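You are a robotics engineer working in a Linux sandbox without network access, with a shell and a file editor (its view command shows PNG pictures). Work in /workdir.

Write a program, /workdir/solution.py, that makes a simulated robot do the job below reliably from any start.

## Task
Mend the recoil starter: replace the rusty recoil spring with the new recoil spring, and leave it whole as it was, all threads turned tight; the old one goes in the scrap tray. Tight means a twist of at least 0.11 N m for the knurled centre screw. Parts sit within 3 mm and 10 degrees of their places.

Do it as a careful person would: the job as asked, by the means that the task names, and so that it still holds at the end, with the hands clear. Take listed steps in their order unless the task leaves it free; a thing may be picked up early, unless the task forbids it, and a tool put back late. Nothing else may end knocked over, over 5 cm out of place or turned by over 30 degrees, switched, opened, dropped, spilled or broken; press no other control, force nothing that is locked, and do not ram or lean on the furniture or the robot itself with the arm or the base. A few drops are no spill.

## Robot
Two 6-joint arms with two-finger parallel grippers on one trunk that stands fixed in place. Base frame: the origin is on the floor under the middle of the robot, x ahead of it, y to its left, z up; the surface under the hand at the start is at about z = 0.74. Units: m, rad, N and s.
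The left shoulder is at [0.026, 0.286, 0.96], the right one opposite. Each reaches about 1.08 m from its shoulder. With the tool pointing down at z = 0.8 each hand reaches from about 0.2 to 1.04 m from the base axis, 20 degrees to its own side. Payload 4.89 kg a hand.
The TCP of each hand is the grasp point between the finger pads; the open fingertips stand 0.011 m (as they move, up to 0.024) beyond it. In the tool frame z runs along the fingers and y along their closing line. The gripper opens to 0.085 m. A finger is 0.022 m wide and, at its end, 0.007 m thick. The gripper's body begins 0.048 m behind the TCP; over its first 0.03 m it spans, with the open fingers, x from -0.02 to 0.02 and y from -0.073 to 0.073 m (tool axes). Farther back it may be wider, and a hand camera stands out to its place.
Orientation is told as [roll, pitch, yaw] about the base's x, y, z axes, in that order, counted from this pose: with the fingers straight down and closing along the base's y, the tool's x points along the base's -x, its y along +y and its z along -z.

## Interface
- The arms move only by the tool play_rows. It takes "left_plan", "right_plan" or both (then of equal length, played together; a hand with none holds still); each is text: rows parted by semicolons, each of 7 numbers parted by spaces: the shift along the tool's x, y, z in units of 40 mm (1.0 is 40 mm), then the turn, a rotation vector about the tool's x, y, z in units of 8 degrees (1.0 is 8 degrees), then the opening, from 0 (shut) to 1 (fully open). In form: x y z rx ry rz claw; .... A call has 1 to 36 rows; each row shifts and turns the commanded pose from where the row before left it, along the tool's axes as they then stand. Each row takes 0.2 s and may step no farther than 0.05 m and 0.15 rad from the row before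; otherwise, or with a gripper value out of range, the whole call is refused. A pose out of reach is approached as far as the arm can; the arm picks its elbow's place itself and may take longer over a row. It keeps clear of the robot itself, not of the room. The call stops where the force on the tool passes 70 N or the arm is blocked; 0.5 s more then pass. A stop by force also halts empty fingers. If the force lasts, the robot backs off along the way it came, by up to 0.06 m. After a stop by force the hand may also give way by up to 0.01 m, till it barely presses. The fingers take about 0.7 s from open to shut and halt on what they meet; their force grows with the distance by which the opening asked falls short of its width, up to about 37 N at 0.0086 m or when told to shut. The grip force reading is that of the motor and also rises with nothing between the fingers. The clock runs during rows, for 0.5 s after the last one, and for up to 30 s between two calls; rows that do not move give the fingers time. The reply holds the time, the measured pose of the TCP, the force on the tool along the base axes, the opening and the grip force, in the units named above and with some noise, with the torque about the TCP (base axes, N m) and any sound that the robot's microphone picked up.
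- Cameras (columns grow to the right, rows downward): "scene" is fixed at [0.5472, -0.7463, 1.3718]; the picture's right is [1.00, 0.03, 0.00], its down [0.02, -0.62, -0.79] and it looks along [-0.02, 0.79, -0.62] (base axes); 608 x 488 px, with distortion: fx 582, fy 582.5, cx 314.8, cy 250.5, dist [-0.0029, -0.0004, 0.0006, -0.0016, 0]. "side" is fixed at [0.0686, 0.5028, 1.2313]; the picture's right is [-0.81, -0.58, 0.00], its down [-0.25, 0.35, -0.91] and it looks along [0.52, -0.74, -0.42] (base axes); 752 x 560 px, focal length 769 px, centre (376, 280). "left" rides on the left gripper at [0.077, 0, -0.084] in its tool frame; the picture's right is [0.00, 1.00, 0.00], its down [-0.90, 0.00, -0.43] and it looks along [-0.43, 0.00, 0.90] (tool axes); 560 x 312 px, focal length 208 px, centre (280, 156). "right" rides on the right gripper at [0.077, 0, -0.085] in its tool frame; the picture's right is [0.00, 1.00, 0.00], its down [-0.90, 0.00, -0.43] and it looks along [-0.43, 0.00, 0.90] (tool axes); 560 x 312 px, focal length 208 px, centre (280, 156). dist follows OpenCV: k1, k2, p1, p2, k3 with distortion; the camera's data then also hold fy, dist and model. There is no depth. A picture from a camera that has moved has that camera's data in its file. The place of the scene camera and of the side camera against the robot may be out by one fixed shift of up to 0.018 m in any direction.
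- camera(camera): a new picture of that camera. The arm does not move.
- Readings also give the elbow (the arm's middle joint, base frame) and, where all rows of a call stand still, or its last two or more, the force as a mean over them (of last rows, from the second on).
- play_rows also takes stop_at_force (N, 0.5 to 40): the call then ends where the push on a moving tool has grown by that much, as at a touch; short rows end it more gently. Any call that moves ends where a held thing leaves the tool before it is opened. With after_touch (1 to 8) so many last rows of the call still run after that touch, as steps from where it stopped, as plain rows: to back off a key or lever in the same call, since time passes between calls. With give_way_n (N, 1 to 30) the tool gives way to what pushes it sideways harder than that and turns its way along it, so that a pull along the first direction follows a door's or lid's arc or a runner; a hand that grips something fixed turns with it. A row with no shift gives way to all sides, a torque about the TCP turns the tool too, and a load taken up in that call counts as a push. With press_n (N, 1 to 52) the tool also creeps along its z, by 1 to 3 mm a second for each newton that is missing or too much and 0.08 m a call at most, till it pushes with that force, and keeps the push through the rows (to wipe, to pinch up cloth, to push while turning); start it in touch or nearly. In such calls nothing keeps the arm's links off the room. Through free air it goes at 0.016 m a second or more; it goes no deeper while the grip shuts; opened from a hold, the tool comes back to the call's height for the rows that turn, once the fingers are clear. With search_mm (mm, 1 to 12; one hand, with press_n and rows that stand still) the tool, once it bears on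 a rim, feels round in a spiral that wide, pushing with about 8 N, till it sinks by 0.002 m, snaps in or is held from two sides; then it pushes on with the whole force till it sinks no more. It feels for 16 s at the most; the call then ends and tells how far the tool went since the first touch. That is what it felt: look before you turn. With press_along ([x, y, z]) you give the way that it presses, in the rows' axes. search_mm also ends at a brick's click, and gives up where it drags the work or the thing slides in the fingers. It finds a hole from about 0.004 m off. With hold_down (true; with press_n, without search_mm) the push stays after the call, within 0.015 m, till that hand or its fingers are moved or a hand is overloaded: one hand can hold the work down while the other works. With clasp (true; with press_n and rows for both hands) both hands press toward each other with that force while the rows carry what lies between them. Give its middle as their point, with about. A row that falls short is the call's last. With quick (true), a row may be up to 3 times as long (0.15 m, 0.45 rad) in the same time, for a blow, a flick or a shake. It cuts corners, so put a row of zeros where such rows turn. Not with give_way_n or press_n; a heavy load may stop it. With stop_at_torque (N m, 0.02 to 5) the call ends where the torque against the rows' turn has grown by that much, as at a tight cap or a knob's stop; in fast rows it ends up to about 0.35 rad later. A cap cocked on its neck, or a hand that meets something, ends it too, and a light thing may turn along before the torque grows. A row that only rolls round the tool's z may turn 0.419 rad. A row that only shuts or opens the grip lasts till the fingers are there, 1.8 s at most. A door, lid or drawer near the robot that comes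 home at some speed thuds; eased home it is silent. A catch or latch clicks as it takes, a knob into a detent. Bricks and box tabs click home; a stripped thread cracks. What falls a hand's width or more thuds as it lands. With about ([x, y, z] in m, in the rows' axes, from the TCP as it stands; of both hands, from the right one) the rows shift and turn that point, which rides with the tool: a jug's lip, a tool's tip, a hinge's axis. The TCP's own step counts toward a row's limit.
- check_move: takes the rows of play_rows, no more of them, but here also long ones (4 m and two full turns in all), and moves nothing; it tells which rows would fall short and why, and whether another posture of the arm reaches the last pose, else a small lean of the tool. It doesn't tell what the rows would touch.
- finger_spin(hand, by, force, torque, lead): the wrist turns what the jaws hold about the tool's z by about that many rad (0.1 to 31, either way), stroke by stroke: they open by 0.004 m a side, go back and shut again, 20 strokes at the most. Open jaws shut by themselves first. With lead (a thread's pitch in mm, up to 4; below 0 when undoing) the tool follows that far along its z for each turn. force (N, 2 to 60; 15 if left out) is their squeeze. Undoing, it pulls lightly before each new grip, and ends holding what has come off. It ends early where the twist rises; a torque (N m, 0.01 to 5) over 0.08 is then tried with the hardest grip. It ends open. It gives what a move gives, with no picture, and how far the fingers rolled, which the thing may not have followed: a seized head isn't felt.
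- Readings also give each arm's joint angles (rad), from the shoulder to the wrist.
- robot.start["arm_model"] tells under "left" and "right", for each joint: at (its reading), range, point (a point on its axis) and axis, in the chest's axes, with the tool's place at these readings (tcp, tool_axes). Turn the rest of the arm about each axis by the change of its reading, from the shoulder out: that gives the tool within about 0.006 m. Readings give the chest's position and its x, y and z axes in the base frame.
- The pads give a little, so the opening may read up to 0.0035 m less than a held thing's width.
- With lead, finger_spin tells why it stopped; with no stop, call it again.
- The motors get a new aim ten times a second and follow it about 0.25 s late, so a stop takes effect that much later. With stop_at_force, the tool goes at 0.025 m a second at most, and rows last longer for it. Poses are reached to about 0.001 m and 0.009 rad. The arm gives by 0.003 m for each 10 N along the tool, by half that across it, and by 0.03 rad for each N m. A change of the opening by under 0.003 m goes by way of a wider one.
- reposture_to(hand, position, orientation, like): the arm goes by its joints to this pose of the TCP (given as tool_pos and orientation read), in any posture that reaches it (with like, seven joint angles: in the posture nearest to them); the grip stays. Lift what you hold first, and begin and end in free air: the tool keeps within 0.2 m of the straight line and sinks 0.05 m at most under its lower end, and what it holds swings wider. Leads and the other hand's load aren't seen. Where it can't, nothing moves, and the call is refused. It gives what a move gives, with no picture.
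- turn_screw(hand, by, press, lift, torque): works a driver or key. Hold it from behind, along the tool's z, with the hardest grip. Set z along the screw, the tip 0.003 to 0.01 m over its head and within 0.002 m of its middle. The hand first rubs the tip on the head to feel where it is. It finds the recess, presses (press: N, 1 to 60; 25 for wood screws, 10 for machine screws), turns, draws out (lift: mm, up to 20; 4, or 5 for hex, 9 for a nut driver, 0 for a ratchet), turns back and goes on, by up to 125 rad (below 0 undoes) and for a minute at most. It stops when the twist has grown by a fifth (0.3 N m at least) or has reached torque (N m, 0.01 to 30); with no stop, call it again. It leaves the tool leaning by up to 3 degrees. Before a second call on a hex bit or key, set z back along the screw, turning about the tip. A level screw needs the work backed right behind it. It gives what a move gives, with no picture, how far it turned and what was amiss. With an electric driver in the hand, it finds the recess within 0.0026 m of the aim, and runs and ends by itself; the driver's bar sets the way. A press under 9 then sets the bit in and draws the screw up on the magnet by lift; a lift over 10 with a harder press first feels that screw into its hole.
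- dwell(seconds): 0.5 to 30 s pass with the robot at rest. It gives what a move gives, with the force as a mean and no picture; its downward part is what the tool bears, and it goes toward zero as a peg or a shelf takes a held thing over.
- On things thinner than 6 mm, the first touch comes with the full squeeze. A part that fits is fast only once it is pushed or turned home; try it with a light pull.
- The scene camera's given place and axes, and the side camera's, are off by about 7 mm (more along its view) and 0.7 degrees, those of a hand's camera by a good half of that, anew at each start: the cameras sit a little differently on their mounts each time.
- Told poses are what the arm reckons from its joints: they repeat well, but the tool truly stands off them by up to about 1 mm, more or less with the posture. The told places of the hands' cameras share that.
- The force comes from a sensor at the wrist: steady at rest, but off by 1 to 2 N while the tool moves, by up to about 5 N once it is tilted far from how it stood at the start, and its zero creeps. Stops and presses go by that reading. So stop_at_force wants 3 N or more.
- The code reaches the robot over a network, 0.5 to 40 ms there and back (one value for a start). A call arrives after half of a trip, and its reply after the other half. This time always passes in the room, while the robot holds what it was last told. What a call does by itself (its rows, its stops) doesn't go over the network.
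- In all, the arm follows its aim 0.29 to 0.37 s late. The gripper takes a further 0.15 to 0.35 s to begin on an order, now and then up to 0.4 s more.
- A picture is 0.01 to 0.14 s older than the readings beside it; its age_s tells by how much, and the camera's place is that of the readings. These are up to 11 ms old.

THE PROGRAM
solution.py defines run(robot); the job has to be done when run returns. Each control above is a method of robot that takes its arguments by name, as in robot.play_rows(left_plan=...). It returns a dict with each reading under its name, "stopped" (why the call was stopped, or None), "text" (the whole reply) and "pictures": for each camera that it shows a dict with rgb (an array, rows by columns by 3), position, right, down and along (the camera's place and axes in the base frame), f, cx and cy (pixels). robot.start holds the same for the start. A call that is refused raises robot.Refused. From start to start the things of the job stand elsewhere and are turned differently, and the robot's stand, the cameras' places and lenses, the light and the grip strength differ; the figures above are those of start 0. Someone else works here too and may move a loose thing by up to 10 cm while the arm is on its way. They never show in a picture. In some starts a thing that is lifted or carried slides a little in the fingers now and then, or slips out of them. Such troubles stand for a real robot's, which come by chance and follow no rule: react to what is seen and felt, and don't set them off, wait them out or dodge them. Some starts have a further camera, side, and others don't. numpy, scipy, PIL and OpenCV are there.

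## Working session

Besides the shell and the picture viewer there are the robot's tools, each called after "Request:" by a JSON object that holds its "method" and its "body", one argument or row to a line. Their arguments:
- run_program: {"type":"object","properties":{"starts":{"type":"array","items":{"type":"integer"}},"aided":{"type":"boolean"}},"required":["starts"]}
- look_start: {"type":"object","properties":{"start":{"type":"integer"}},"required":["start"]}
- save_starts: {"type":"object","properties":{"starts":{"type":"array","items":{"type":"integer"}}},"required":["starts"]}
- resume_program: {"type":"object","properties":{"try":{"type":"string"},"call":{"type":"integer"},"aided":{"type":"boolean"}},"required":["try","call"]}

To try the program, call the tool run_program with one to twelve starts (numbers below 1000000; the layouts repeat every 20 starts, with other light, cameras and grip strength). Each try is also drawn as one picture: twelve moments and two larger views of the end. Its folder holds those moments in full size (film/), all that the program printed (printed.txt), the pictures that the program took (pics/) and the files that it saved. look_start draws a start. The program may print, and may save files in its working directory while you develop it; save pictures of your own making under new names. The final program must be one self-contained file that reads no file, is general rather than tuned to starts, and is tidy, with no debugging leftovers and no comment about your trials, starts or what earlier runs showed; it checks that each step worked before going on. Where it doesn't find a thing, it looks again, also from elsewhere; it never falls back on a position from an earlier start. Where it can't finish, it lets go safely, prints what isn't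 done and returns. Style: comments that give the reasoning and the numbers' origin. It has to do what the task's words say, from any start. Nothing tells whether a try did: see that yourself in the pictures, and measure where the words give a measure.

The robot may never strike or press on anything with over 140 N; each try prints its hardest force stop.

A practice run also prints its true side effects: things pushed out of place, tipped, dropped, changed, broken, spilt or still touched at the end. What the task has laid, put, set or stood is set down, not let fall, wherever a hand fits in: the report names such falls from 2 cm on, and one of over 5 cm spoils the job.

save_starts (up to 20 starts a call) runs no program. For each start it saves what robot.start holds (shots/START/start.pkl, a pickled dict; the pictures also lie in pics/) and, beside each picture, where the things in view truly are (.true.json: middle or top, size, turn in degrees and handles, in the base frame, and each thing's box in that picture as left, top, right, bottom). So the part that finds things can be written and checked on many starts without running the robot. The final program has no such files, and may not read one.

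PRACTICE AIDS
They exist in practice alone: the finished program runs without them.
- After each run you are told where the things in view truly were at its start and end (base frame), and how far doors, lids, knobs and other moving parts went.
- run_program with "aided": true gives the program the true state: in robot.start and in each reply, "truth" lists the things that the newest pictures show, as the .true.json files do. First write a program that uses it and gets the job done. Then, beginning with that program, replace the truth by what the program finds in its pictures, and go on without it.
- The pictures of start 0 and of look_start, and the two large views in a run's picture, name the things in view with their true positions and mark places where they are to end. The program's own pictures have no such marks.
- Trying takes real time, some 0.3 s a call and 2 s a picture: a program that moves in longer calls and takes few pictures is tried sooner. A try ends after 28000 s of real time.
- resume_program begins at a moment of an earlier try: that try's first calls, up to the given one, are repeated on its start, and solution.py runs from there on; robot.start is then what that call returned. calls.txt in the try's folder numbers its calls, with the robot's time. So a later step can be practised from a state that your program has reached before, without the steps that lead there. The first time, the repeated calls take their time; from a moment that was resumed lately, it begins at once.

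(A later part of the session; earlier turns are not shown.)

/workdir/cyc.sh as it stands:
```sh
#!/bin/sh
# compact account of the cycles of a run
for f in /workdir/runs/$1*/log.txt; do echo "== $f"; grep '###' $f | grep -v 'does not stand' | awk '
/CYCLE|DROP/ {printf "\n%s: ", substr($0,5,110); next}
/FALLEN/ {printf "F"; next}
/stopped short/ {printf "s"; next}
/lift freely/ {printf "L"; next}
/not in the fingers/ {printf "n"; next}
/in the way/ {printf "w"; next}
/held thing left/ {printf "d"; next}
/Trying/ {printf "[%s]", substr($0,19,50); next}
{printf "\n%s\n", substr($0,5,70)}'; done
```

```bash
cd /workdir && sed -n 860,1160p main.py
```

```text
        return None, view

    def locate(self, part):
        """An upright part's pose and the view that shows it, with the hand over it."""
        for _ in range(3):
            near = self.seen[part]
            self.hover(near)
            pose, view = self.sight(part, self.rests(part, near))
            if pose is None:
                break
            self.seen[part] = pose
            if apart(pose, near) < 0.02:
                return pose, view
        raise Setback(f"the {part.name} does not stand where it was")

    def beyond(self, xy):
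        """How far xy lies past the post, toward the tall leaflet."""
        return (np.asarray(xy)[..., :2] - self.post) @ self.post / np.linalg.norm(self.post)

    def may_lie(self, part, pose):
        """Whether a find is worth following: no pawl, no wall of the grey tray, no picture on the leaflet."""
        if part is SCREW and apart(pose, self.post) < 0.03 and pose[2] < CAM_PLATE.seat:
            return False
        if self.room_in_tray(pose).min() > -0.015:
            return part in (OLD_SPRING, SCREW)
        xy, room = self.bench
        off_leaflet = self.beyond(pose) < 0.12 or room.flat[np.linalg.norm(xy - pose[:2], axis=-1).argmin()] > 0.02
        return off_leaflet and apart(pose, self.arm.base) < REACH + 0.03

    def leads(self, part):
        """Where to look closely for a lost part: where it was, then whatever looks like it from high up."""
        near, ruled_out = self.seen[part], []
        yield near
        for _, xy in self.vantages(near):
            views = self.look_round(part, xy, HIGH_Z)
            for _ in range(3):
                pose, alike = fallen_pose(views, part, xy, 0.35, ruled_out)
                if alike < 0.35:
                    break
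                ruled_out.append(pose)
                if self.may_lie(part, pose):
                    yield pose

    def hunt(self, part):
        """The pose of a part that may lie any way up, seen from three sides, and one of the views."""
        self.arm.grip(0.085)
        for near in self.leads(part):
            for _ in range(4):
                xy = near[:2] - max(0, self.beyond(near) - 0.08) * self.post / np.linalg.norm(self.post)
                views = self.look_round(part, xy, LOW_Z)
                pose, alike = fallen_pose(views, part, near, 0.15)
                if alike < 0.35 or not self.may_lie(part, pose):
                    break
                if apart(pose, near) < 0.03:
                    # A part scores over 0.6 and the corner of a larger thing up to 0.5. For the coil, which has no
                    # colour of its own, the figures are 0.72 and 0.65; nothing larger shares the screw's yellow.
                    if alike < {COIL: 0.68, SCREW: 0.45}.get(part, 0.55):
                        break
                    if part in SECOND_TESTS:
                        pose = SECOND_TESTS[part](views, pose)
                    self.seen[part] = pose
                    return pose, views[1]
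                near = pose
        raise GiveUp(f"the {part.name} is nowhere to be seen within reach")

    def room_in_tray(self, xy):
        """How far xy is inside the tray's walls, along its length and along its width."""
        return TRAY_HALF - abs((xy[:2] - self.tray[:2]) @ about_z(self.tray[5])[:2, :2])

    def lies_in_tray(self, part):
        pose, view = self.hunt(part)
        tray = detect(view, TRAY, self.tray, 0.15)
        self.tray = self.tray if tray is None else tray
        return tray is not None and self.room_in_tray(pose).min() > 0.015   # nearer the wall it would hang over it

    def survey(self):
        for arm in (self.arm, self.idle):
            arm.move_to_height(max(HIGH_Z, arm.tcp[2]))
        self.park(self.idle)
        starter = self.seek(STARTER, (0.6, 0.1))    # the search begins in the middle of the arm's reach
        if starter[1] * self.arm.side < -0.05:      # better reached by the other arm
            self.arm, self.idle = self.idle, self.arm
            self.park(self.idle)
        self.post = starter[:2]
        stand = self.seek(STAND, self.post)
        self.calibrate(starter, stand)
        self.seen = {part: self.post for part in (SCREW, CAM_PLATE, REEL, OLD_SPRING)}
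        self.seen[COIL] = front = self.post - [0.1, 0]      # where to begin, should it ever have to be looked for
        self.bench = self.map_bench(front)
        self.tray = self.seek(TRAY, self.stand)
        self.seen[NEW_SPRING] = self.seek(NEW_SPRING, front)

    @staticmethod
    def park(arm):
        arm.travel(np.array([0.45, 0.55 * arm.side, HIGH_Z + 0.03]), DOWN)

    def calibrate(self, starter, stand):
        """Find the post and the camera's mount together. The starter is fixed, so whatever
        seems to move as the wrist turns over it, or as the hand steps aside, is the mount's error."""
        arm = self.arm
        views = [self.look_down(starter)]
        starter, _ = fit(views, STARTER, starter, [0.02, 0.02, 0, 0, 0, 0.1], snap=24)
        for yaw in (math.pi / 2, -math.pi / 2):
            arm.travel(point(starter, LOW_Z - 0.01), about_z(yaw) @ DOWN)
            views.append(arm.look())
        views.append(self.look_down((starter[:2] + 2 * stand[:2]) / 3))
        starter, support = fit(views, STARTER, starter, [0.02, 0.02, 0, 0, 0, 0.1], (8, 5, 3, 2, 2), 24, calibrate=True)
        stand = detect(self.look_down(stand), STAND, stand, 0.03)
        if support < 0.6 or stand is None:
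            arm.mount[:] = 0
            raise Setback("the close views do not bear out the view from high up")
        self.post, self.stand = starter[:2], stand[:2]

    def map_bench(self, near):
        """Cells of the bench, and how much bare room lies round each."""
        view, spot = next(self.views_from_high(near))
        plan = Plan(view, spot, 0.5, BENCH_Z, cell=0.005)
        bare = cv2.medianBlur(plan.has("wood").astype(np.uint8), 3)     # knots in the wood are no obstacle
        return plan.xy, cv2.distanceTransform(np.pad(bare, 1), cv2.DIST_L2, 5)[1:-1, 1:-1] * plan.cell

    def roomy_spots(self, xy, room, needed):
        """Cells with room for the open hand: first those near the starter, on the robot's side of the leaflet."""
        reach = np.linalg.norm(xy - self.arm.base, axis=-1)
        cost = np.linalg.norm(xy - self.post, axis=-1) + 2 * np.maximum(self.beyond(xy) + 0.03, 0)
        cost += 10 * np.maximum(0.1 - room, 0)
        cost[(room < needed) | (reach < 0.3) | (reach > REACH)] = np.inf
        while np.isfinite(cost.min()):
            spot = xy.reshape(-1, 2)[cost.argmin()]
            yield spot
            cost[np.linalg.norm(xy - spot, axis=-1) < 0.03] = np.inf

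    def bench_spot(self, part):
        if part not in self.spots:
            xy, room = self.bench
            spot = next(self.roomy_spots(xy, room, part.radius + 0.02), None)
            if spot is None:
                raise GiveUp(f"there is no room on the bench for the {part.name}")
            self.spots[part] = spot
            np.minimum(room, np.linalg.norm(xy - spot, axis=-1) - part.radius, out=room)
        return self.spots[part]

    def find_lane(self):
        """A spot in front of the starter, and a heading along the bench, such that the hand can lean
        far over that way and somewhat back: bare for 0.16 m the one way and 0.1 m the other."""
        arm = self.arm
        xy, room = self.map_bench(self.post - [0.25, 0])
        room *= xy[..., 0] < self.post[0] - 0.15
        for needed in (0.06, 0.04):
            for way in (-arm.side, arm.side):
                heading = way * math.pi / 2
                along = np.min([np.roll(room, -int(way) * cells, 1) for cells in (-12, 0, 12, 24)], 0)
                for spot in self.roomy_spots(xy, along, needed):
                    if all(arm.reaches(point(spot, BENCH_Z + 0.02), aslant(heading, lean) @ DOWN)
                           for lean in (LEAN_IN_LANE, -LEAN_TO_TOPPLE)):
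                        return spot, heading
        raise GiveUp("there is no room on the bench to turn a part over")

    # ------------------------------------------------------------ holding things

    def close_on(self, part, pose):
        self.arm.grip(0)
        axes = self.arm.axes
        self.held = Grip(part, axes.T @ (pose[:3] - self.arm.tcp), axes.T @ axes_of(pose), part.width)

    def holding(self):
        """The pads give by up to 3.5 mm. Fingers that have lost a part may shut on the post, 14 mm thick."""
        return self.held is not None and -0.004 < self.arm.width - self.held.width < 0.003

    def check_grip(self):
        if not self.holding():
            raise Setback(f"the {self.held.part.name} is not in the fingers")

    def held_pose(self):
        return pose_of(self.arm.tcp + self.arm.axes @ self.held.place, self.arm.axes @ self.held.axes)

    def hand_for(self, place, axes):
        """The pose of the tool that gives the held part this place and these axes."""
        tool = axes @ self.held.axes.T
        return place - tool @ self.held.place, tool

    def reach_for(self, part, tcp, axes, short):
        """The last 20 mm to a part, along the fingers; they may stop so much short of their aim."""
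        arm = self.arm
        arm.settle(tcp - 0.02 * axes[:, 2], axes)
        arm.move(tcp, axes, guard=TOUCH)
        if (tcp - arm.tcp) @ axes[:, 2] > short:
            raise Setback(f"the fingers stopped short of the {part.name}")

    def take(self, part):
        arm = self.arm
        arm.grip(part.opening)
        pose, view = self.locate(part)
        if part is REEL:
            # The fingers go on its hub, between the pawls. Seen in line, the post hides the far pawl,
            # which skews their direction by up to 6 degrees; so it is taken from the side.
            aside = wrap(pawl_yaw(view, pose) + math.pi / 2, math.pi)
            yaw = pawl_yaw(self.look_down(pose, aside), pose)
        elif pose[2] == TRAY_FLOOR:     # they close along the nearest wall
            yaw = wrap(self.tray[5] + self.room_in_tray(pose).argmin() * math.pi / 2, math.pi)
        else:
            yaw = roomy_yaw(view, part, pose) if pose[2] == BENCH_Z else 0.0
        # Look again from just above: that is twice as exact, and shows whether it is still there.
        arm.move(point(pose, LOW_Z), about_z(yaw) @ DOWN)
        arm.settle(pose[:3] + (part.grip + 0.035) * UP, about_z(yaw) @ DOWN)
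        if part is not COIL:        # from so near, each of its turns looks like its rim
            pose, view = self.sight(part, [(pose, 0.008, pose[2])])
        if pose is None or part is REEL and abs(wrap(pawl_yaw(view, pose) - yaw, math.pi)) > math.radians(10):
            raise Setback(f"the {part.name} is no longer as it was")
        if part is OLD_SPRING and apart(pose, self.post) < 0.006:
            pose[:2] = self.post    # rust on red shows poorly, and the post holds it true
        pose[5] = yaw
        if part is REEL and self.reel_yaw is None:
            self.reel_yaw = yaw
        if part is REEL and pose[2] == BENCH_Z:
            pawls_show, coil_shows = riders(view, pose)
            if not pawls_show:
                raise GiveUp("a pawl has come off the rope reel")
            if self.coil_rides and (self.jolted or not coil_shows):
                self.take_coil_off(pose)
                return self.take(part)
        self.reach_for(part, pose[:3] + part.grip * UP, axes_of(pose) @ DOWN, short=0.003)
        self.close_on(part, pose)
        self.check_grip()

    def take_coil_off(self, reel):
        """After a jolt the coil may stand anywhere between the pawls, or be gone. The fingers
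        find out by shutting there, and from then on the coil is moved by itself."""
        self.coil_rides = False
        pose = reel + [0, 0, COIL.seat - REEL.seat, 0, 0, 0]
        self.reach_for(COIL, pose[:3] + COIL.grip * UP, axes_of(reel) @ DOWN, short=0.003)
        self.close_on(COIL, pose)
        if self.holding():
            self.shift(COIL, self.onto_bench)
        self.held = None
        self.withdraw()

    def lift(self):
        """Straight up, feeling for a snag, till the part passes 12 mm over the post."""
        part, pose = self.held.part, self.held_pose()
        rise = POST_TOP + 0.012 + part.hang(pose) - pose[2]
        if rise > 0.002:
            stopped = self.arm.move_to_height(self.arm.aim[0][2] + rise, guard=3 * TOUCH)
            self.check_grip()
            if stopped:
                raise Setback(f"the {part.name} does not lift freely")

    def carry(self, xy, axes=None):
        """Bring the held part over xy, level unless axes are given.
        It goes gently, as the pawls and the coil lie loose on the reel."""
        self.lift()
        now = self.held_pose()
        self.arm.move(*self.hand_for(point(xy, now[2]), about_z(now[5]) if axes is None else axes), step=0.02)
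        self.check_grip()

    def lower(self, z):
        """Down till the part bears on something, short of driving the fingertips into the bench.
        Gives how far above z its place is then."""
        drop = min(self.held_pose()[2] - z + 0.005, self.arm.clearance)
        self.arm.move_to_height(self.arm.tcp[2] - drop, guard=TOUCH)
        self.check_grip()
        return self.held_pose()[2] - z

    def lower_onto(self, floor):
        return self.lower(floor + self.held.part.hang(self.held_pose()))

    def let_go(self, width):
        if self.held is not None:
            self.seen[self.held.part] = self.held_pose()
        self.held = None
        self.arm.grip(width)

    def release(self):
        self.let_go(self.held.width + 0.014)
        self.arm.move(self.arm.tcp - 0.035 * self.arm.axes[:, 2], guard=2 * TOUCH)

    def expect(self, part, xy, z, within):
        if self.sight(part, [(xy, within, z)])[0] is None:
            raise Setback(f"the {part.name} does not show where it was put")

    def withdraw(self):
        """Set down what is held where it is, open the fingers, which may have shut on the post, and rise."""
        arm = self.arm
        if self.holding():
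            arm.move_to_height(BENCH_Z, guard=TOUCH)
        if arm.claw == 0:
            self.let_go(max(arm.width + 0.014, 0.03))
        for _ in range(3):      # the hand gives way at each stop, which frees a finger that rubs on something
            if arm.tcp[2] > LOW_Z - 0.002 or not arm.move_to_height(LOW_Z, guard=3 * TOUCH):
                return
        raise GiveUp("the hand is caught")

    def shift(self, part, put):
        """Take a part from wherever it is and put it away, afresh after each setback."""
        failed_takes = failed_puts = 0
        for _ in range(12):
            try:
                if self.holding() and failed_puts >= 2:     # the grip itself may be at fault
                    failed_puts = 0
                    self.set_aside()
                if not self.holding():
                    self.withdraw()
```

```bash
cd /workdir && sed -n 1160,1450p main.py
```

```text
                    self.withdraw()
                    failed_takes += 1
                    if failed_takes > 2:
                        if part is OLD_SPRING and self.lies_in_tray(part):
                            return      # it has fallen where it belongs, out of the fingers' way
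                        self.set_upright(part, even_if_level=failed_takes > 3)
                    self.take(part)
                    failed_takes = failed_puts = 0
                put(part)
                return
            except Setback as setback:
                failed_puts += 1
                self.jolted |= part is REEL
                print(f"Trying again: {setback}.")
        raise GiveUp(f"the {part.name} could not be put in its place")

    def set_aside(self):
        part = self.held.part
        (self.into_stand if part is SCREW else self.onto_bench)(part)

    # ------------------------------------------------------------ parts that have fallen over

    def set_upright(self, part, even_if_level):
        """Find a part however it lies, and turn it in stages till it stands on the bench or in its stand."""
        lane, twists = None, [0, math.pi / 2, math.pi / 4, -math.pi / 4]
        for _ in range(12):
            pose, view = self.hunt(part)
            standing = slant_of(axes_of(pose))[1] < part.square and any(
                apart(pose, xy) < within and abs(pose[2] - z) < 0.004 for xy, within, z in self.rests(part, pose))
            if standing and not even_if_level:
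                return
            lane = self.find_lane() if lane is None else lane
            try:
                if self.turn_over(part, pose, view, lane, twists) == 0:
                    return
                even_if_level, twists = False, sorted(twists, key=abs)
            except Setback as setback:
                print(f"Trying again: {setback}.")
                twists.append(twists.pop(0))    # the fingers may find room another way round
            self.withdraw()
        raise GiveUp(f"the {part.name} cannot be set upright")

    def turn_over(self, part, pose, view, lane, twists):
        """Take a part with the hand leaning toward its top, put it down leaning the other way, and give
        the tilt that it has then. Only the lane has room to lean far, so it may have to be laid there first."""
        spot, along = lane
        axis = axes_of(pose)[:, 2]
        middle = pose[:3] + part.middle * axis
        heading, tilt = slant_of(axes_of(pose))
        if len(part.body) == 1 and axis @ aslant(along, 0.3)[:, 2] < 0:     # either face may be up
            heading, tilt = heading + math.pi, math.pi - tilt
        in_lane = apart(pose, spot) < 0.04
        if abs(wrap(tilt, math.pi / 2)) < part.square:
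            tilt = round(tilt / (math.pi / 2)) * math.pi / 2
        if tilt in (0, math.pi):
            heading = along if in_lane else roomy_yaw(view, part, pose)
        if tilt < LEAN_IN_CLUTTER + LEAN_BACK:
            lean, later = min(tilt, LEAN_IN_CLUTTER), 0
        elif part is REEL:
            raise GiveUp("the rope reel has fallen over and shed its pawls")
        elif in_lane and abs(wrap(heading - along)) < 0.4 and twists[0] == 0:
            back = LEAN_TO_TOPPLE if part.radius > 0.02 and tilt > 2 else LEAN_BACK     # a disc, upside down
            lean, later = LEAN_IN_LANE, max(0, tilt - LEAN_IN_LANE - back)
        else:
            lean, later = 0, tilt
        if part is REEL:
            twists = [wrap(pawl_yaw(view, pose) - heading, math.pi)]
        lying = aslant(heading, tilt)
        ways = [aslant(heading, lean) @ about_z(twist) @ DOWN for twist in twists]
        self.take_fallen(part, pose_of(middle - part.middle * lying[:, 2], lying), ways,
                         aslant(heading, tilt - later)[:, 2])
        if part is SCREW and later == 0:
            self.insert(part, self.stand, SOCKET_TOP + SHANK, SOCKET_TOP, np.eye(3))
        else:
            self.carry(spot, aslant(along, later))
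            self.lower_onto(BENCH_Z - 0.01)     # by touch, as it may not sit in the fingers as reckoned
        self.release()
        return later

    def finger_room(self, tcp, axes, width):
        """How far the fingertips, as they close on this width, stay from what stands up in the starter; up to 3 mm."""
        reel_is_on = apart(self.seen[REEL], self.post) < 0.003
        # Inner radius, outer radius and top of the housing's wall, of the post and of the reel's hub and pawls.
        rings = [(0.059, 0.062, 0.782), (0, 0.007, POST_TOP)] + reel_is_on * [(0, REEL.handle.radius, 0.806)]
        room = 0.003
        for side in (-1, 1):
            tip = tcp + [[x, side * (width / 2 + y), tip_reach(width)]
                         for x in (-0.011, 0, 0.011) for y in (0, 0.017)] @ axes.T
            out = np.linalg.norm(tip[:, :2] - self.post, axis=1)
            for inner, outer, top in rings:
                room = min(room, max(inner - out.max(), out.min() - outer, tip[:, 2].min() - top))
        return room

    def take_fallen(self, part, pose, ways, later_up):
        """Grip a part with the tool's axes in the first of these ways that leaves the fingers room."""
        arm = self.arm
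        for axes in ways:
            tcp, width = fallen_grip(part, pose, axes, later_up)
            # The pads may stand aside by half its radius; on its flat faces they may also stop that much short.
            by_its_faces = abs(axes[:, 1] @ axes_of(pose)[:, 2]) > 0.8
            offsets = [(aside, 0, -short) for aside in range(-4, 5) for short in range(5 if by_its_faces else 2)]
            places = tcp + np.array(sorted(offsets, key=np.linalg.norm)) @ axes.T * part.radius / 8
            rooms = [self.finger_room(place, axes, width) for place in places]
            tcp = places[np.argmax(rooms)]
            if max(rooms) > 0:
                break
        if not arm.reaches(tcp, axes):
            raise Setback(f"the arm cannot get at the {part.name} that way round")
        arm.grip(width + 0.014)
        arm.travel(point(tcp - 0.02 * axes[:, 2], max(LOW_Z, tcp[2] + 0.04)), axes)
        self.reach_for(part, tcp, axes, short=0.005)
        self.close_on(part, pose)
        if arm.width > 0.008:   # it may have swung round as the fingers shut
            self.held = self.held._replace(width=arm.width)
        self.check_grip()
        arm.move_to_height(arm.tcp[2] + 0.01, guard=6 * TOUCH)     # a spring can wedge between post and wall
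        self.check_grip()

    # ------------------------------------------------------------ putting things away

    def onto_bench(self, part):
        spot = self.bench_spot(part)
        self.carry(spot)
        if self.lower(BENCH_Z) > 0.006:
            del self.spots[part]
            raise Setback(f"something lies where the {part.name} was to go")
        self.release()
        self.expect(part, spot, BENCH_Z, 0.015)

    def insert(self, part, xy, mouth, seat, axes=None):
        """Lower a part over a post or into a hole, which it meets at the height mouth."""
        self.carry(xy, axes)
        self.arm.settle(*self.hand_for(point(xy, mouth + 0.004), about_z(self.held_pose()[5])))
        for _ in range(4):
            if self.lower(seat) < 0.003:
                return
            self.arm.feel_for_hole()    # it bears on a rim, or on the step of the post
            self.check_grip()
        raise Setback(f"the {part.name} does not go home")

    def into_stand(self, part):
        self.insert(part, self.stand, SOCKET_TOP + SHANK, SOCKET_TOP, np.eye(3))
        self.release()
        self.expect(part, self.stand, SOCKET_TOP, 0.003)

    def onto_post(self, part):
        axes = None
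        if part is REEL:    # turned as it was; its two pawls make a half turn the same
            now = self.held_pose()[5]
            axes = about_z(now + wrap(self.reel_yaw - now, math.pi))
        self.insert(part, self.post, POST_TOP, part.seat, axes)
        self.release()
        self.expect(part, self.post, part.seat, 0.003)

    def coil_onto_post(self, part):
        # The fingertips stay over the pawls, and the coil slides the last 8 mm down the post.
        self.insert(part, self.post, POST_TOP, part.seat + 0.013, about_z(self.reel_yaw))
        self.release()

    def coil_home(self):
        if not self.coil_rides:
            self.shift(COIL, self.coil_onto_post)

    def tray_approach(self):
        """The held spring's axes, tilted no more than it takes to reach the tray's floor with 15 mm in hand."""
        if apart(self.tray, self.arm.base) < REACH:
            return np.eye(3)
        yaw = self.arm.bearing(self.tray)
        farther = point(self.tray, TRAY_FLOOR) + 0.015 * about_z(yaw)[:, 0]
        for lean in np.arange(0, 0.61, 0.05):
            if self.arm.reaches(*self.hand_for(farther, aslant(yaw, -lean))):
                return aslant(yaw, -lean)
        raise GiveUp("the scrap tray is out of reach")

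    def into_tray(self, part):
        arm = self.arm
        self.lift()
        for _ in range(3):      # the tray is loose, so see that it is still under the hand
            self.carry(self.tray, self.tray_approach())
            view = arm.look()
            view.hide(part, self.held_pose())
            tray = detect(view, TRAY, self.tray, 0.15)
            if tray is None:
                self.onto_bench(part)
                self.tray = self.seek(TRAY, self.tray)
                raise Setback("the scrap tray was not where it had been")
            moved, self.tray = apart(tray, self.tray), tray
            if moved < 0.008:
                break
        if self.lower_onto(TRAY_FLOOR) > 0.008:
            raise Setback("the rusty spring met something above the tray's floor")
        self.release()
        arm.move_to_height(LOW_Z + 0.03)
        view = arm.look()
        tray = detect(view, TRAY, self.tray, 0.15)
        self.tray = self.seek(TRAY, self.tray) if tray is None else tray
        if detect(view, part, self.tray, 0.05, TRAY_FLOOR) is None:
            raise Setback("the rusty spring does not show in the tray")

    # ------------------------------------------------------------ the screw's thread

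    def straddle_screw(self):
        """Set the open fingers square about the screw's head, and give its pose.
        The wrist drifts while it spins, so this comes before each spell of turning."""
        self.let_go(SCREW.opening)
        pose = np.array([*self.post, SCREW.seat + np.clip(self.raised, 0, THREAD), 0, 0, 0])
        self.arm.move(point(self.post, self.arm.tcp[2]), DOWN)
        self.arm.settle(pose[:3] + SCREW.grip * UP, DOWN)
        return pose

    def unscrew(self):
        arm = self.arm
        self.withdraw()
        self.hover(self.post)
        for _ in range(12):
            pose = self.straddle_screw()
            if self.raised > THREAD:    # it should be free: a light pull tells
                self.close_on(SCREW, pose)
                if not self.holding() or not arm.move_to_height(arm.tcp[2] + 0.005, guard=TOUCH):
                    return
                self.straddle_screw()
            # Past the thread's expected end go on by half turns, so that a free screw is not left rattling.
            angle = float(np.clip((THREAD - self.raised) / RISE_PER_RAD + 3, 3, 31))
            self.raised += arm.spin(-angle, force=30, torque=0.5) * RISE_PER_RAD
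            if arm.claw == 0:           # it has come off, and is held
                self.raised = THREAD
                return self.close_on(SCREW, pose_of(arm.tcp - SCREW.grip * UP, arm.axes @ DOWN))
        raise GiveUp("the centre screw does not come off")

    def bears_twist(self):
        """Twist the screw slowly and feel whether it stands firm at more than the torque asked for."""
        arm = self.arm
        self.close_on(SCREW, self.straddle_screw())
        self.check_grip()
        stopped = arm.play(30 * [[0, 0, 0, 0, 0, 0.02 / math.radians(8)]], stop_at_torque=TIGHT)
        arm.aim = arm.tcp, arm.axes
        self.let_go(SCREW.opening)
        return "torque" in (stopped or "")

    def screw_home(self):
        arm = self.arm
        if self.raised >= THREAD:
            self.shift(SCREW, lambda part: self.insert(part, self.post, POST_TOP + SHANK, part.seat + THREAD))
            self.raised, self.held, self.seen[SCREW] = THREAD, None, self.post
        for _ in range(8):
            if self.raised < THREAD:
                self.straddle_screw()
            self.raised -= arm.spin(31, force=15, torque=TIGHT) * RISE_PER_RAD
            if "nothing" in (arm.reading["stopped"] or ""):
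                self.raised = THREAD
                raise Setback("the screw is not between the fingers")
            if arm.reading["stopped"] and self.raised < 0.0015 and self.bears_twist():
                return
        raise GiveUp("the centre screw does not come tight")

    def finish(self):
        """Set down whatever is still held, and take the hand clear."""
        try:
            if self.holding():
                self.set_aside()
        except (Setback, GiveUp) as trouble:
            print(f"The part in the fingers is set down where it is: {trouble}.")
        self.withdraw()
        self.arm.move_to_height(max(self.arm.tcp[2], 1.0))


def persist(step):
    for _ in range(2):
        try:
            return step()
        except Setback as setback:
            print(f"Trying again: {setback}.")
    step()


def run(robot):
    job = Job(robot)
    steps = job.steps()
    try:
        while steps:
            persist(steps[0][1])
            steps.pop(0)
        print("The starter is mended, and the rusty spring is in the scrap tray.")
    except (Setback, GiveUp, robot.Refused) as trouble:
        print(f"Stopped: {trouble}. Not done: {'; '.join(name for name, _ in steps)}.")
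    try:
        job.finish()
    except (Setback, GiveUp, robot.Refused) as trouble:
        print(f"The hand could not be taken clear: {trouble}.")
```

```bash
cd /workdir && cat dev/harness.py; ./cyc.sh 068_start317; grep -n '###' runs/068_start317/log.txt | cut -c1-260 | head -30
```

```text
# ======== development harness
_run = run
class _Log:
    def __init__(s, robot):
        s.r=robot; s.Refused=robot.Refused; s.T={}; s.n=0; s.k=0; s.last=robot.start; s.f=open('log.txt','w',buffering=1); s.job=None; s.plan={}
        s.upd(robot.start); s.start={k:v for k,v in robot.start.items() if k!='truth'}; s.hist=[]
    def upd(s, r):
        k=0
        for t in r.get('truth',[]):
            if 'centre' not in t: continue
            n=t['name']
            if 'pawl' in n: n+=str(k); k+=1
            s.T[n]=t
    def inject(s,n,kw,st,h):
        import random
        H=s.job.held
        if n!='play_rows' or H is None or H[0].name not in MODE.get('drop',()): return
        top=st.split('>')[0]
        if 'press_n' in kw or h+'_plan' not in kw or not st.endswith('move'): return
        key=(H[0].name,top)
        if top not in MODE.get('tops',('into_stand','onto_bench','into_tray','onto_post','screw_home')): return
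        if key not in s.plan:
            s.plan[key]=[random.choices(['lift','carry','lower'],MODE.get('phases',(3,5,2)))[0] if random.random()<MODE.get('p',1) else None for _ in range(MODE.get('times',1))]
        if not s.plan[key]: return
        ph='lift' if 'lift>' in st else 'lower' if ('lower>' in st or 'settle>' in st) else 'carry' if 'carry>' in st else None
        rows=kw[h+'_plan'].split(';')
        if ph is None or ph!=s.plan[key][0] or len(rows)<6: return
        s.plan[key].pop(0)
        k=random.randrange(0,min(len(rows)-4,MODE.get('kmax',99) if ph=='lift' else 99))
        if ph=='carry' and 'frac' in MODE: k=0; f=random.uniform(*MODE['frac']); R=[[float(v) for v in x.split()] for x in rows]; tot=np.sum(R,0)[:3]; u=tot/np.linalg.norm(tot); s.r.play_rows(**{h+'_plan':';'.join(['%f %f %f 0 0 0 0'%tuple(u*f/0.04/4)]*4)}); s.n+=1; rows=['0 0 0 0 0 0 0']*6
        op='%.4f'%((H.width+0.005)/0.085)
        if MODE.get('flip') and ph=='carry':
            pass
        if MODE.get('tip') and ph=='carry':
            a=random.uniform(*MODE['tip'])*random.choice((-1,1)); m=int(abs(a)/0.14)+1; cl=rows[0].split()[6]
            s.r.play_rows(**{h+'_plan':';'.join(rows[:k]+['0 0 0 %.4f 0 0 %s'%(a/m/math.radians(8),cl)]*m+['0 0 0 0 0 0 '+cl]*2)}); s.n+=1
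            rows=['0 0 0 0 0 0 0']*6; k=0
        rows=rows[:k]+[' '.join(x.split()[:6]+[op]) for x in rows[k:k+4]]
        r=s.r.play_rows(**{**kw,h+'_plan':';'.join(rows)})
        s.r.dwell(seconds=1.5)
        r=s.r.play_rows(**{h+'_plan':'0 0 0 0 0 0 0'}); s.n+=2; s.upd(r)
        r['stopped']='the held thing left the tool'
        nm={'new spring':'new recoil spring','rusty spring':'rusty recoil spring','centre screw':'knurled centre screw'}.get(H[0].name,H[0].name)
        names=[nm]+([x for x in s.T if 'pawl' in x or 'coil'==x[-4:]] if nm=='rope reel' else [])
        seen={t['name'] for t in r.get('truth',[])}
        s.f.write('### DROP call %d z%.0f %s %s %s %d/%d: '%(s.n,r[h+'_tool_pos'][2]*1e3,H[0].name,top,ph,k,len(kw[h+'_plan'].split(';'))-2)+'; '.join('%s%s z%.0f tilt %s yaw %s'%('' if x.rstrip('01') in seen else '?',((np.array(s.T[x]['centre'][:2])-s.job.post)*1e3).round().tolist(),s.T[x]['centre'][2]*1e3,s.T[x].get('tilt'),s.T[x].get('yaw')) for x in names if x in s.T)+'\n')
        return r
    def __getattr__(s, n):
        import pickle,inspect
        f=getattr(s.r,n)
        def g(**kw):
            st=[x.function for x in inspect.stack(0)[1:]]
            st='>'.join(x for x in reversed(st[:st.index('run')]) if x not in('<lambda>','play','shift','persist','<genexpr>','<module>'))
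            h=s.job.arm.hand
            r=s.inject(n,kw,st,h) or f(**kw); s.upd(r); s.n+=1
            if n=='camera':
                a=s.job.arm
                pickle.dump({'pic':r['pictures'][kw['camera']],'p':a.tcp,'R':a.axes,'w':a.width,'truth':r.get('truth'),'mount':a.mount.copy(),'post':s.job.post,'stand':s.job.stand,'tray':s.job.tray,'st':st,'held':s.job.held and (s.job.held[0].name,*s.job.held[1:])},open('c%03d.pkl'%s.n,'wb'))
                s.f.write('%3d PIC %s\n'%(s.n,st))
            elif n!='check_move':
                p=np.array(r[h+'_tool_pos']); o=r[h+'_orientation']; R=about_z(o[2])@turn([0,o[1],0])@turn([o[0],0,0])@DOWN
                l='%3d %6.1f %s p%s o%s w%.1f F%s'%(s.n,r['time_s'],st,(p*1e3).round(1).tolist(),np.round(o,2).tolist(),r[h+'_grip_width']*1e3,r[h+'_ft_force'])
                H=s.job.held
                if H is not None:
                    nm,dz={'new spring':('new recoil spring',.0065),'rusty spring':('rusty recoil spring',.0065),'rope reel':('rope reel',.018),'cam plate':('cam plate',.006),'centre screw':('knurled centre screw',.001),'friction coil':('friction coil',.008)}.get(H[0].name,('',0))
                    if nm in s.T:
                        t=s.T[nm]; b=np.array(t['centre'])-dz*(R@H[2])[:,2]
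                        l+=' HELD %s true%s est%s tilt %s/%.0f'%(nm[:5],((R.T@(b-p))*1e3).round(1).tolist(),(H[1]*1e3).round(1).tolist(),t.get('tilt'),math.degrees(np.linalg.norm(pose_of(p,R@H[2])[3:5])))
                if MODE.get('yaw'): l+=' YAW '+' '.join('%s'%s.T[x].get('yaw') for x in s.T if 'reel' in x or 'pawl' in x)+' want %s'%(s.job.reel_yaw and round(math.degrees(s.job.reel_yaw),1))+(' est %.1f'%math.degrees(pose_of(p,R@H[2])[5]) if H is not None else '')
                ex=[x for x in r['text'].split('\n') if 'joints allow' not in x and not x.startswith(('left_','right_','chest','time','strokes','stops so far'))]
                if ex: l+=' !! '+' | '.join(ex)[:420]
                s.f.write(l+'\n')
            s.hist.append((n,st,dict(s.T)))
            return {k:v for k,v in r.items() if k!='truth'}
        return g
def run(robot):
    import builtins,pickle,traceback
    global Job,print,fallen_pose,detect,fit
    FP,DE,FI=fallen_pose,detect,fit
    sup=[]
    def fit(*a,**k):
        r=FI(*a,**k); sup.append(r[1]); return r
    def detect(view,thing,near,within,z=BENCH_Z):
        sup.clear(); p=DE(view,thing,near,within,z)
        L.f.write('    DET %s z%.3f sup %s off %s\n'%(thing.name,z,'%.2f'%max(sup) if sup else '-',p is not None and '%.1f'%(apart(p,near)*1e3))); return p
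    def fallen_pose(views,part,near,within,ro=()):
        p,a=FP(views,part,near,within,ro)
        nm,dz={'new spring':('new recoil spring',.0065),'rusty spring':('rusty recoil spring',.0065),'rope reel':('rope reel',.018),'cam plate':('cam plate',.006),'centre screw':('knurled centre screw',.001),'friction coil':('friction coil',.008)}[part.name]
        t=L.T.get(nm)
        pickle.dump((part.name,np.array(near),within,len(views),t),open('f%03d.pkl'%L.n,'wb'))
        L.f.write('### FALLEN %d %s views %d like %.2f '%(L.n,part.name,len(views),a)+('' if p is None or t is None else 'err %s slant %s true %s z%.0f tilt %s'%(((p[:3]+dz*axes_of(p)[:,2]-t['centre'])*1e3).round(1).tolist(),np.degrees(slant_of(axes_of(p))).round().tolist(),((np.array(t['centre'][:2])-L.job.post)*1e3).round().tolist(),t['centre'][2]*1e3,t.get('tilt')))+'\n')
        return p,a
    L=_Log(robot); J=Job
    def mk(r):
        L.job=J(r)
        if 'steps' in MODE:
            S=L.job.steps(); L.job.steps=lambda:[S[i] if isinstance(i,int) else (i,lambda i=i:eval(i,globals(),{'j':L.job})) for i in MODE['steps']]
        return L.job
    Job=mk
    def print(*a):
        L.f.write('### '+' '.join(map(str,a))+'\n'); (MODE.get('quiet') and 'Trying' in str(a[0])) or builtins.print(*a)
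    try: _run(L)
    except Exception: print(traceback.format_exc())
    finally:
        Job=J; fallen_pose,detect,fit=FP,DE,FI
        L.f.write('post %s stand %s mount %s spots %s\n'%(L.job.post,L.job.stand,L.job.arm.mount.round(4),{k.name:v.round(3).tolist() for k,v in L.job.spots.items()}))
        pickle.dump(L.hist,open('hist.pkl','wb'))
def preset(j,post,stand,mount,tray,spots,reel_yaw,seen):
    j.post=np.array(post); j.stand=np.array(stand); j.arm.mount[:]=mount; j.tray=np.array(tray); j.reel_yaw=reel_yaw; j.raised=THREAD
    P={p.name:p for p in (SCREW,CAM_PLATE,REEL,OLD_SPRING,NEW_SPRING,COIL)}
    j.seen={p:j.post for p in P.values()}
    j.seen[SCREW]=np.array([*stand,SOCKET_TOP,0,0,0])
    j.bench=j.map_bench(j.post-[0.1,0])
    for n,xy in spots.items():
        j.spots[P[n]]=np.array(xy); j.seen[P[n]]=np.array([*xy,BENCH_Z,0,0,0])
    for n,xy in seen.items(): j.seen[P[n]]=np.array(xy)
def cycle(j,part,n,lo,hi,tip,put='onto_post'):
    import random
    L=j.arm.robot
    for i in range(n):
        persist(lambda:(j.withdraw(),j.take(part),j.lift()))
        a=random.uniform(0,6.283); r=random.uniform(lo,hi)
        j.carry(j.post+r*np.array([math.cos(a),math.sin(a)]))
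        j.arm.move(j.arm.aim[0],j.arm.aim[1]@turn([random.uniform(-tip,tip),random.uniform(-tip,tip),0]))
        j.let_go(part.width+0.005); L.dwell(seconds=1.5)
        j.arm.travel(point(j.arm.tcp,LOW_Z),DOWN); j.arm.look()
        t=L.T[{'new spring':'new recoil spring','rusty spring':'rusty recoil spring','centre screw':'knurled centre screw'}.get(part.name,part.name)]
        L.f.write('### CYCLE call %d off %.0f -> r %.0f z%.0f tilt %s\n'%(L.n,r*1e3,apart(t['centre'],j.post)*1e3,t['centre'][2]*1e3,t.get('tilt')))
        j.shift(part,getattr(j,put))
def preset2(j,post,stand,mount,tray,at):
    j.post=np.array(post); j.stand=np.array(stand); j.arm.mount[:]=mount; j.tray=np.array(tray); j.raised=THREAD
    j.seen={p:j.post for p in (CAM_PLATE,REEL,OLD_SPRING)}
    j.seen[SCREW]=j.arm.tcp[:2]
    j.bench=j.map_bench(j.post-[0.1,0])
== /workdir/runs/068_start317/log.txt

CYCLE call 77 off 34 -> r 34 z795 tilt 101: FLFLFLFLFLFLFLFLFLFLFLFL
Stopped: the centre screw cannot be set upright. Not done: cycle(j,SCR
87:### CYCLE call 77 off 34 -> r 34 z795 tilt 101
98:### Trying again: the centre screw does not stand where it was.
109:### Trying again: the centre screw does not stand where it was.
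117:### FALLEN 96 centre screw views 3 like 0.80 err [1.2, -0.4, -3.3] slant [29.0, 96.0] true [30.0, 17.0] z795 tilt 101
130:### Trying again: the centre screw does not lift freely.
141:### FALLEN 123 centre screw views 3 like 0.79 err [0.8, -0.2, -2.8] slant [28.0, 98.0] true [30.0, 17.0] z794 tilt 101
149:### Trying again: the centre screw does not lift freely.
160:### FALLEN 141 centre screw views 3 like 0.79 err [0.8, 0.1, -1.9] slant [30.0, 98.0] true [30.0, 17.0] z794 tilt 101
170:### Trying again: the centre screw does not lift freely.
181:### FALLEN 161 centre screw views 3 like 0.79 err [0.7, -0.2, -1.9] slant [29.0, 98.0] true [30.0, 17.0] z794 tilt 101
189:### Trying again: the centre screw does not lift freely.
200:### FALLEN 179 centre screw views 3 like 0.80 err [-0.2, -0.5, -2.0] slant [28.0, 97.0] true [31.0, 17.0] z794 tilt 101
210:### Trying again: the centre screw does not lift freely.
221:### FALLEN 199 centre screw views 3 like 0.78 err [0.3, 0.9, -2.4] slant [25.0, 97.0] true [31.0, 16.0] z794 tilt 101
229:### Trying again: the centre screw does not lift freely.
240:### FALLEN 217 centre screw views 3 like 0.80 err [0.7, -0.4, -1.7] slant [30.0, 98.0] true [31.0, 17.0] z794 tilt 100
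250:### Trying again: the centre screw does not lift freely.
261:### FALLEN 237 centre screw views 3 like 0.79 err [-0.4, 0.0, -1.6] slant [31.0, 99.0] true [31.0, 16.0] z794 tilt 101
271:### Trying again: the centre screw does not lift freely.
282:### FALLEN 257 centre screw views 3 like 0.80 err [0.2, -0.6, -1.3] slant [31.0, 99.0] true [31.0, 17.0] z794 tilt 101
290:### Trying again: the centre screw does not lift freely.
301:### FALLEN 275 centre screw views 3 like 0.81 err [-0.2, -0.1, -1.4] slant [33.0, 98.0] true [32.0, 17.0] z794 tilt 100
309:### Trying again: the centre screw does not lift freely.
320:### FALLEN 293 centre screw views 3 like 0.81 err [-0.7, -0.5, -1.7] slant [32.0, 100.0] true [32.0, 17.0] z794 tilt 100
330:### Trying again: the centre screw does not lift freely.
341:### FALLEN 313 centre screw views 3 like 0.80 err [0.5, 0.5, -2.1] slant [31.0, 99.0] true [31.0, 17.0] z794 tilt 101
350:### Trying again: the centre screw does not lift freely.
354:### Stopped: the centre screw cannot be set upright. Not done: cycle(j,SCREW,5,0.005,0.12,0.2,"into_stand").
```

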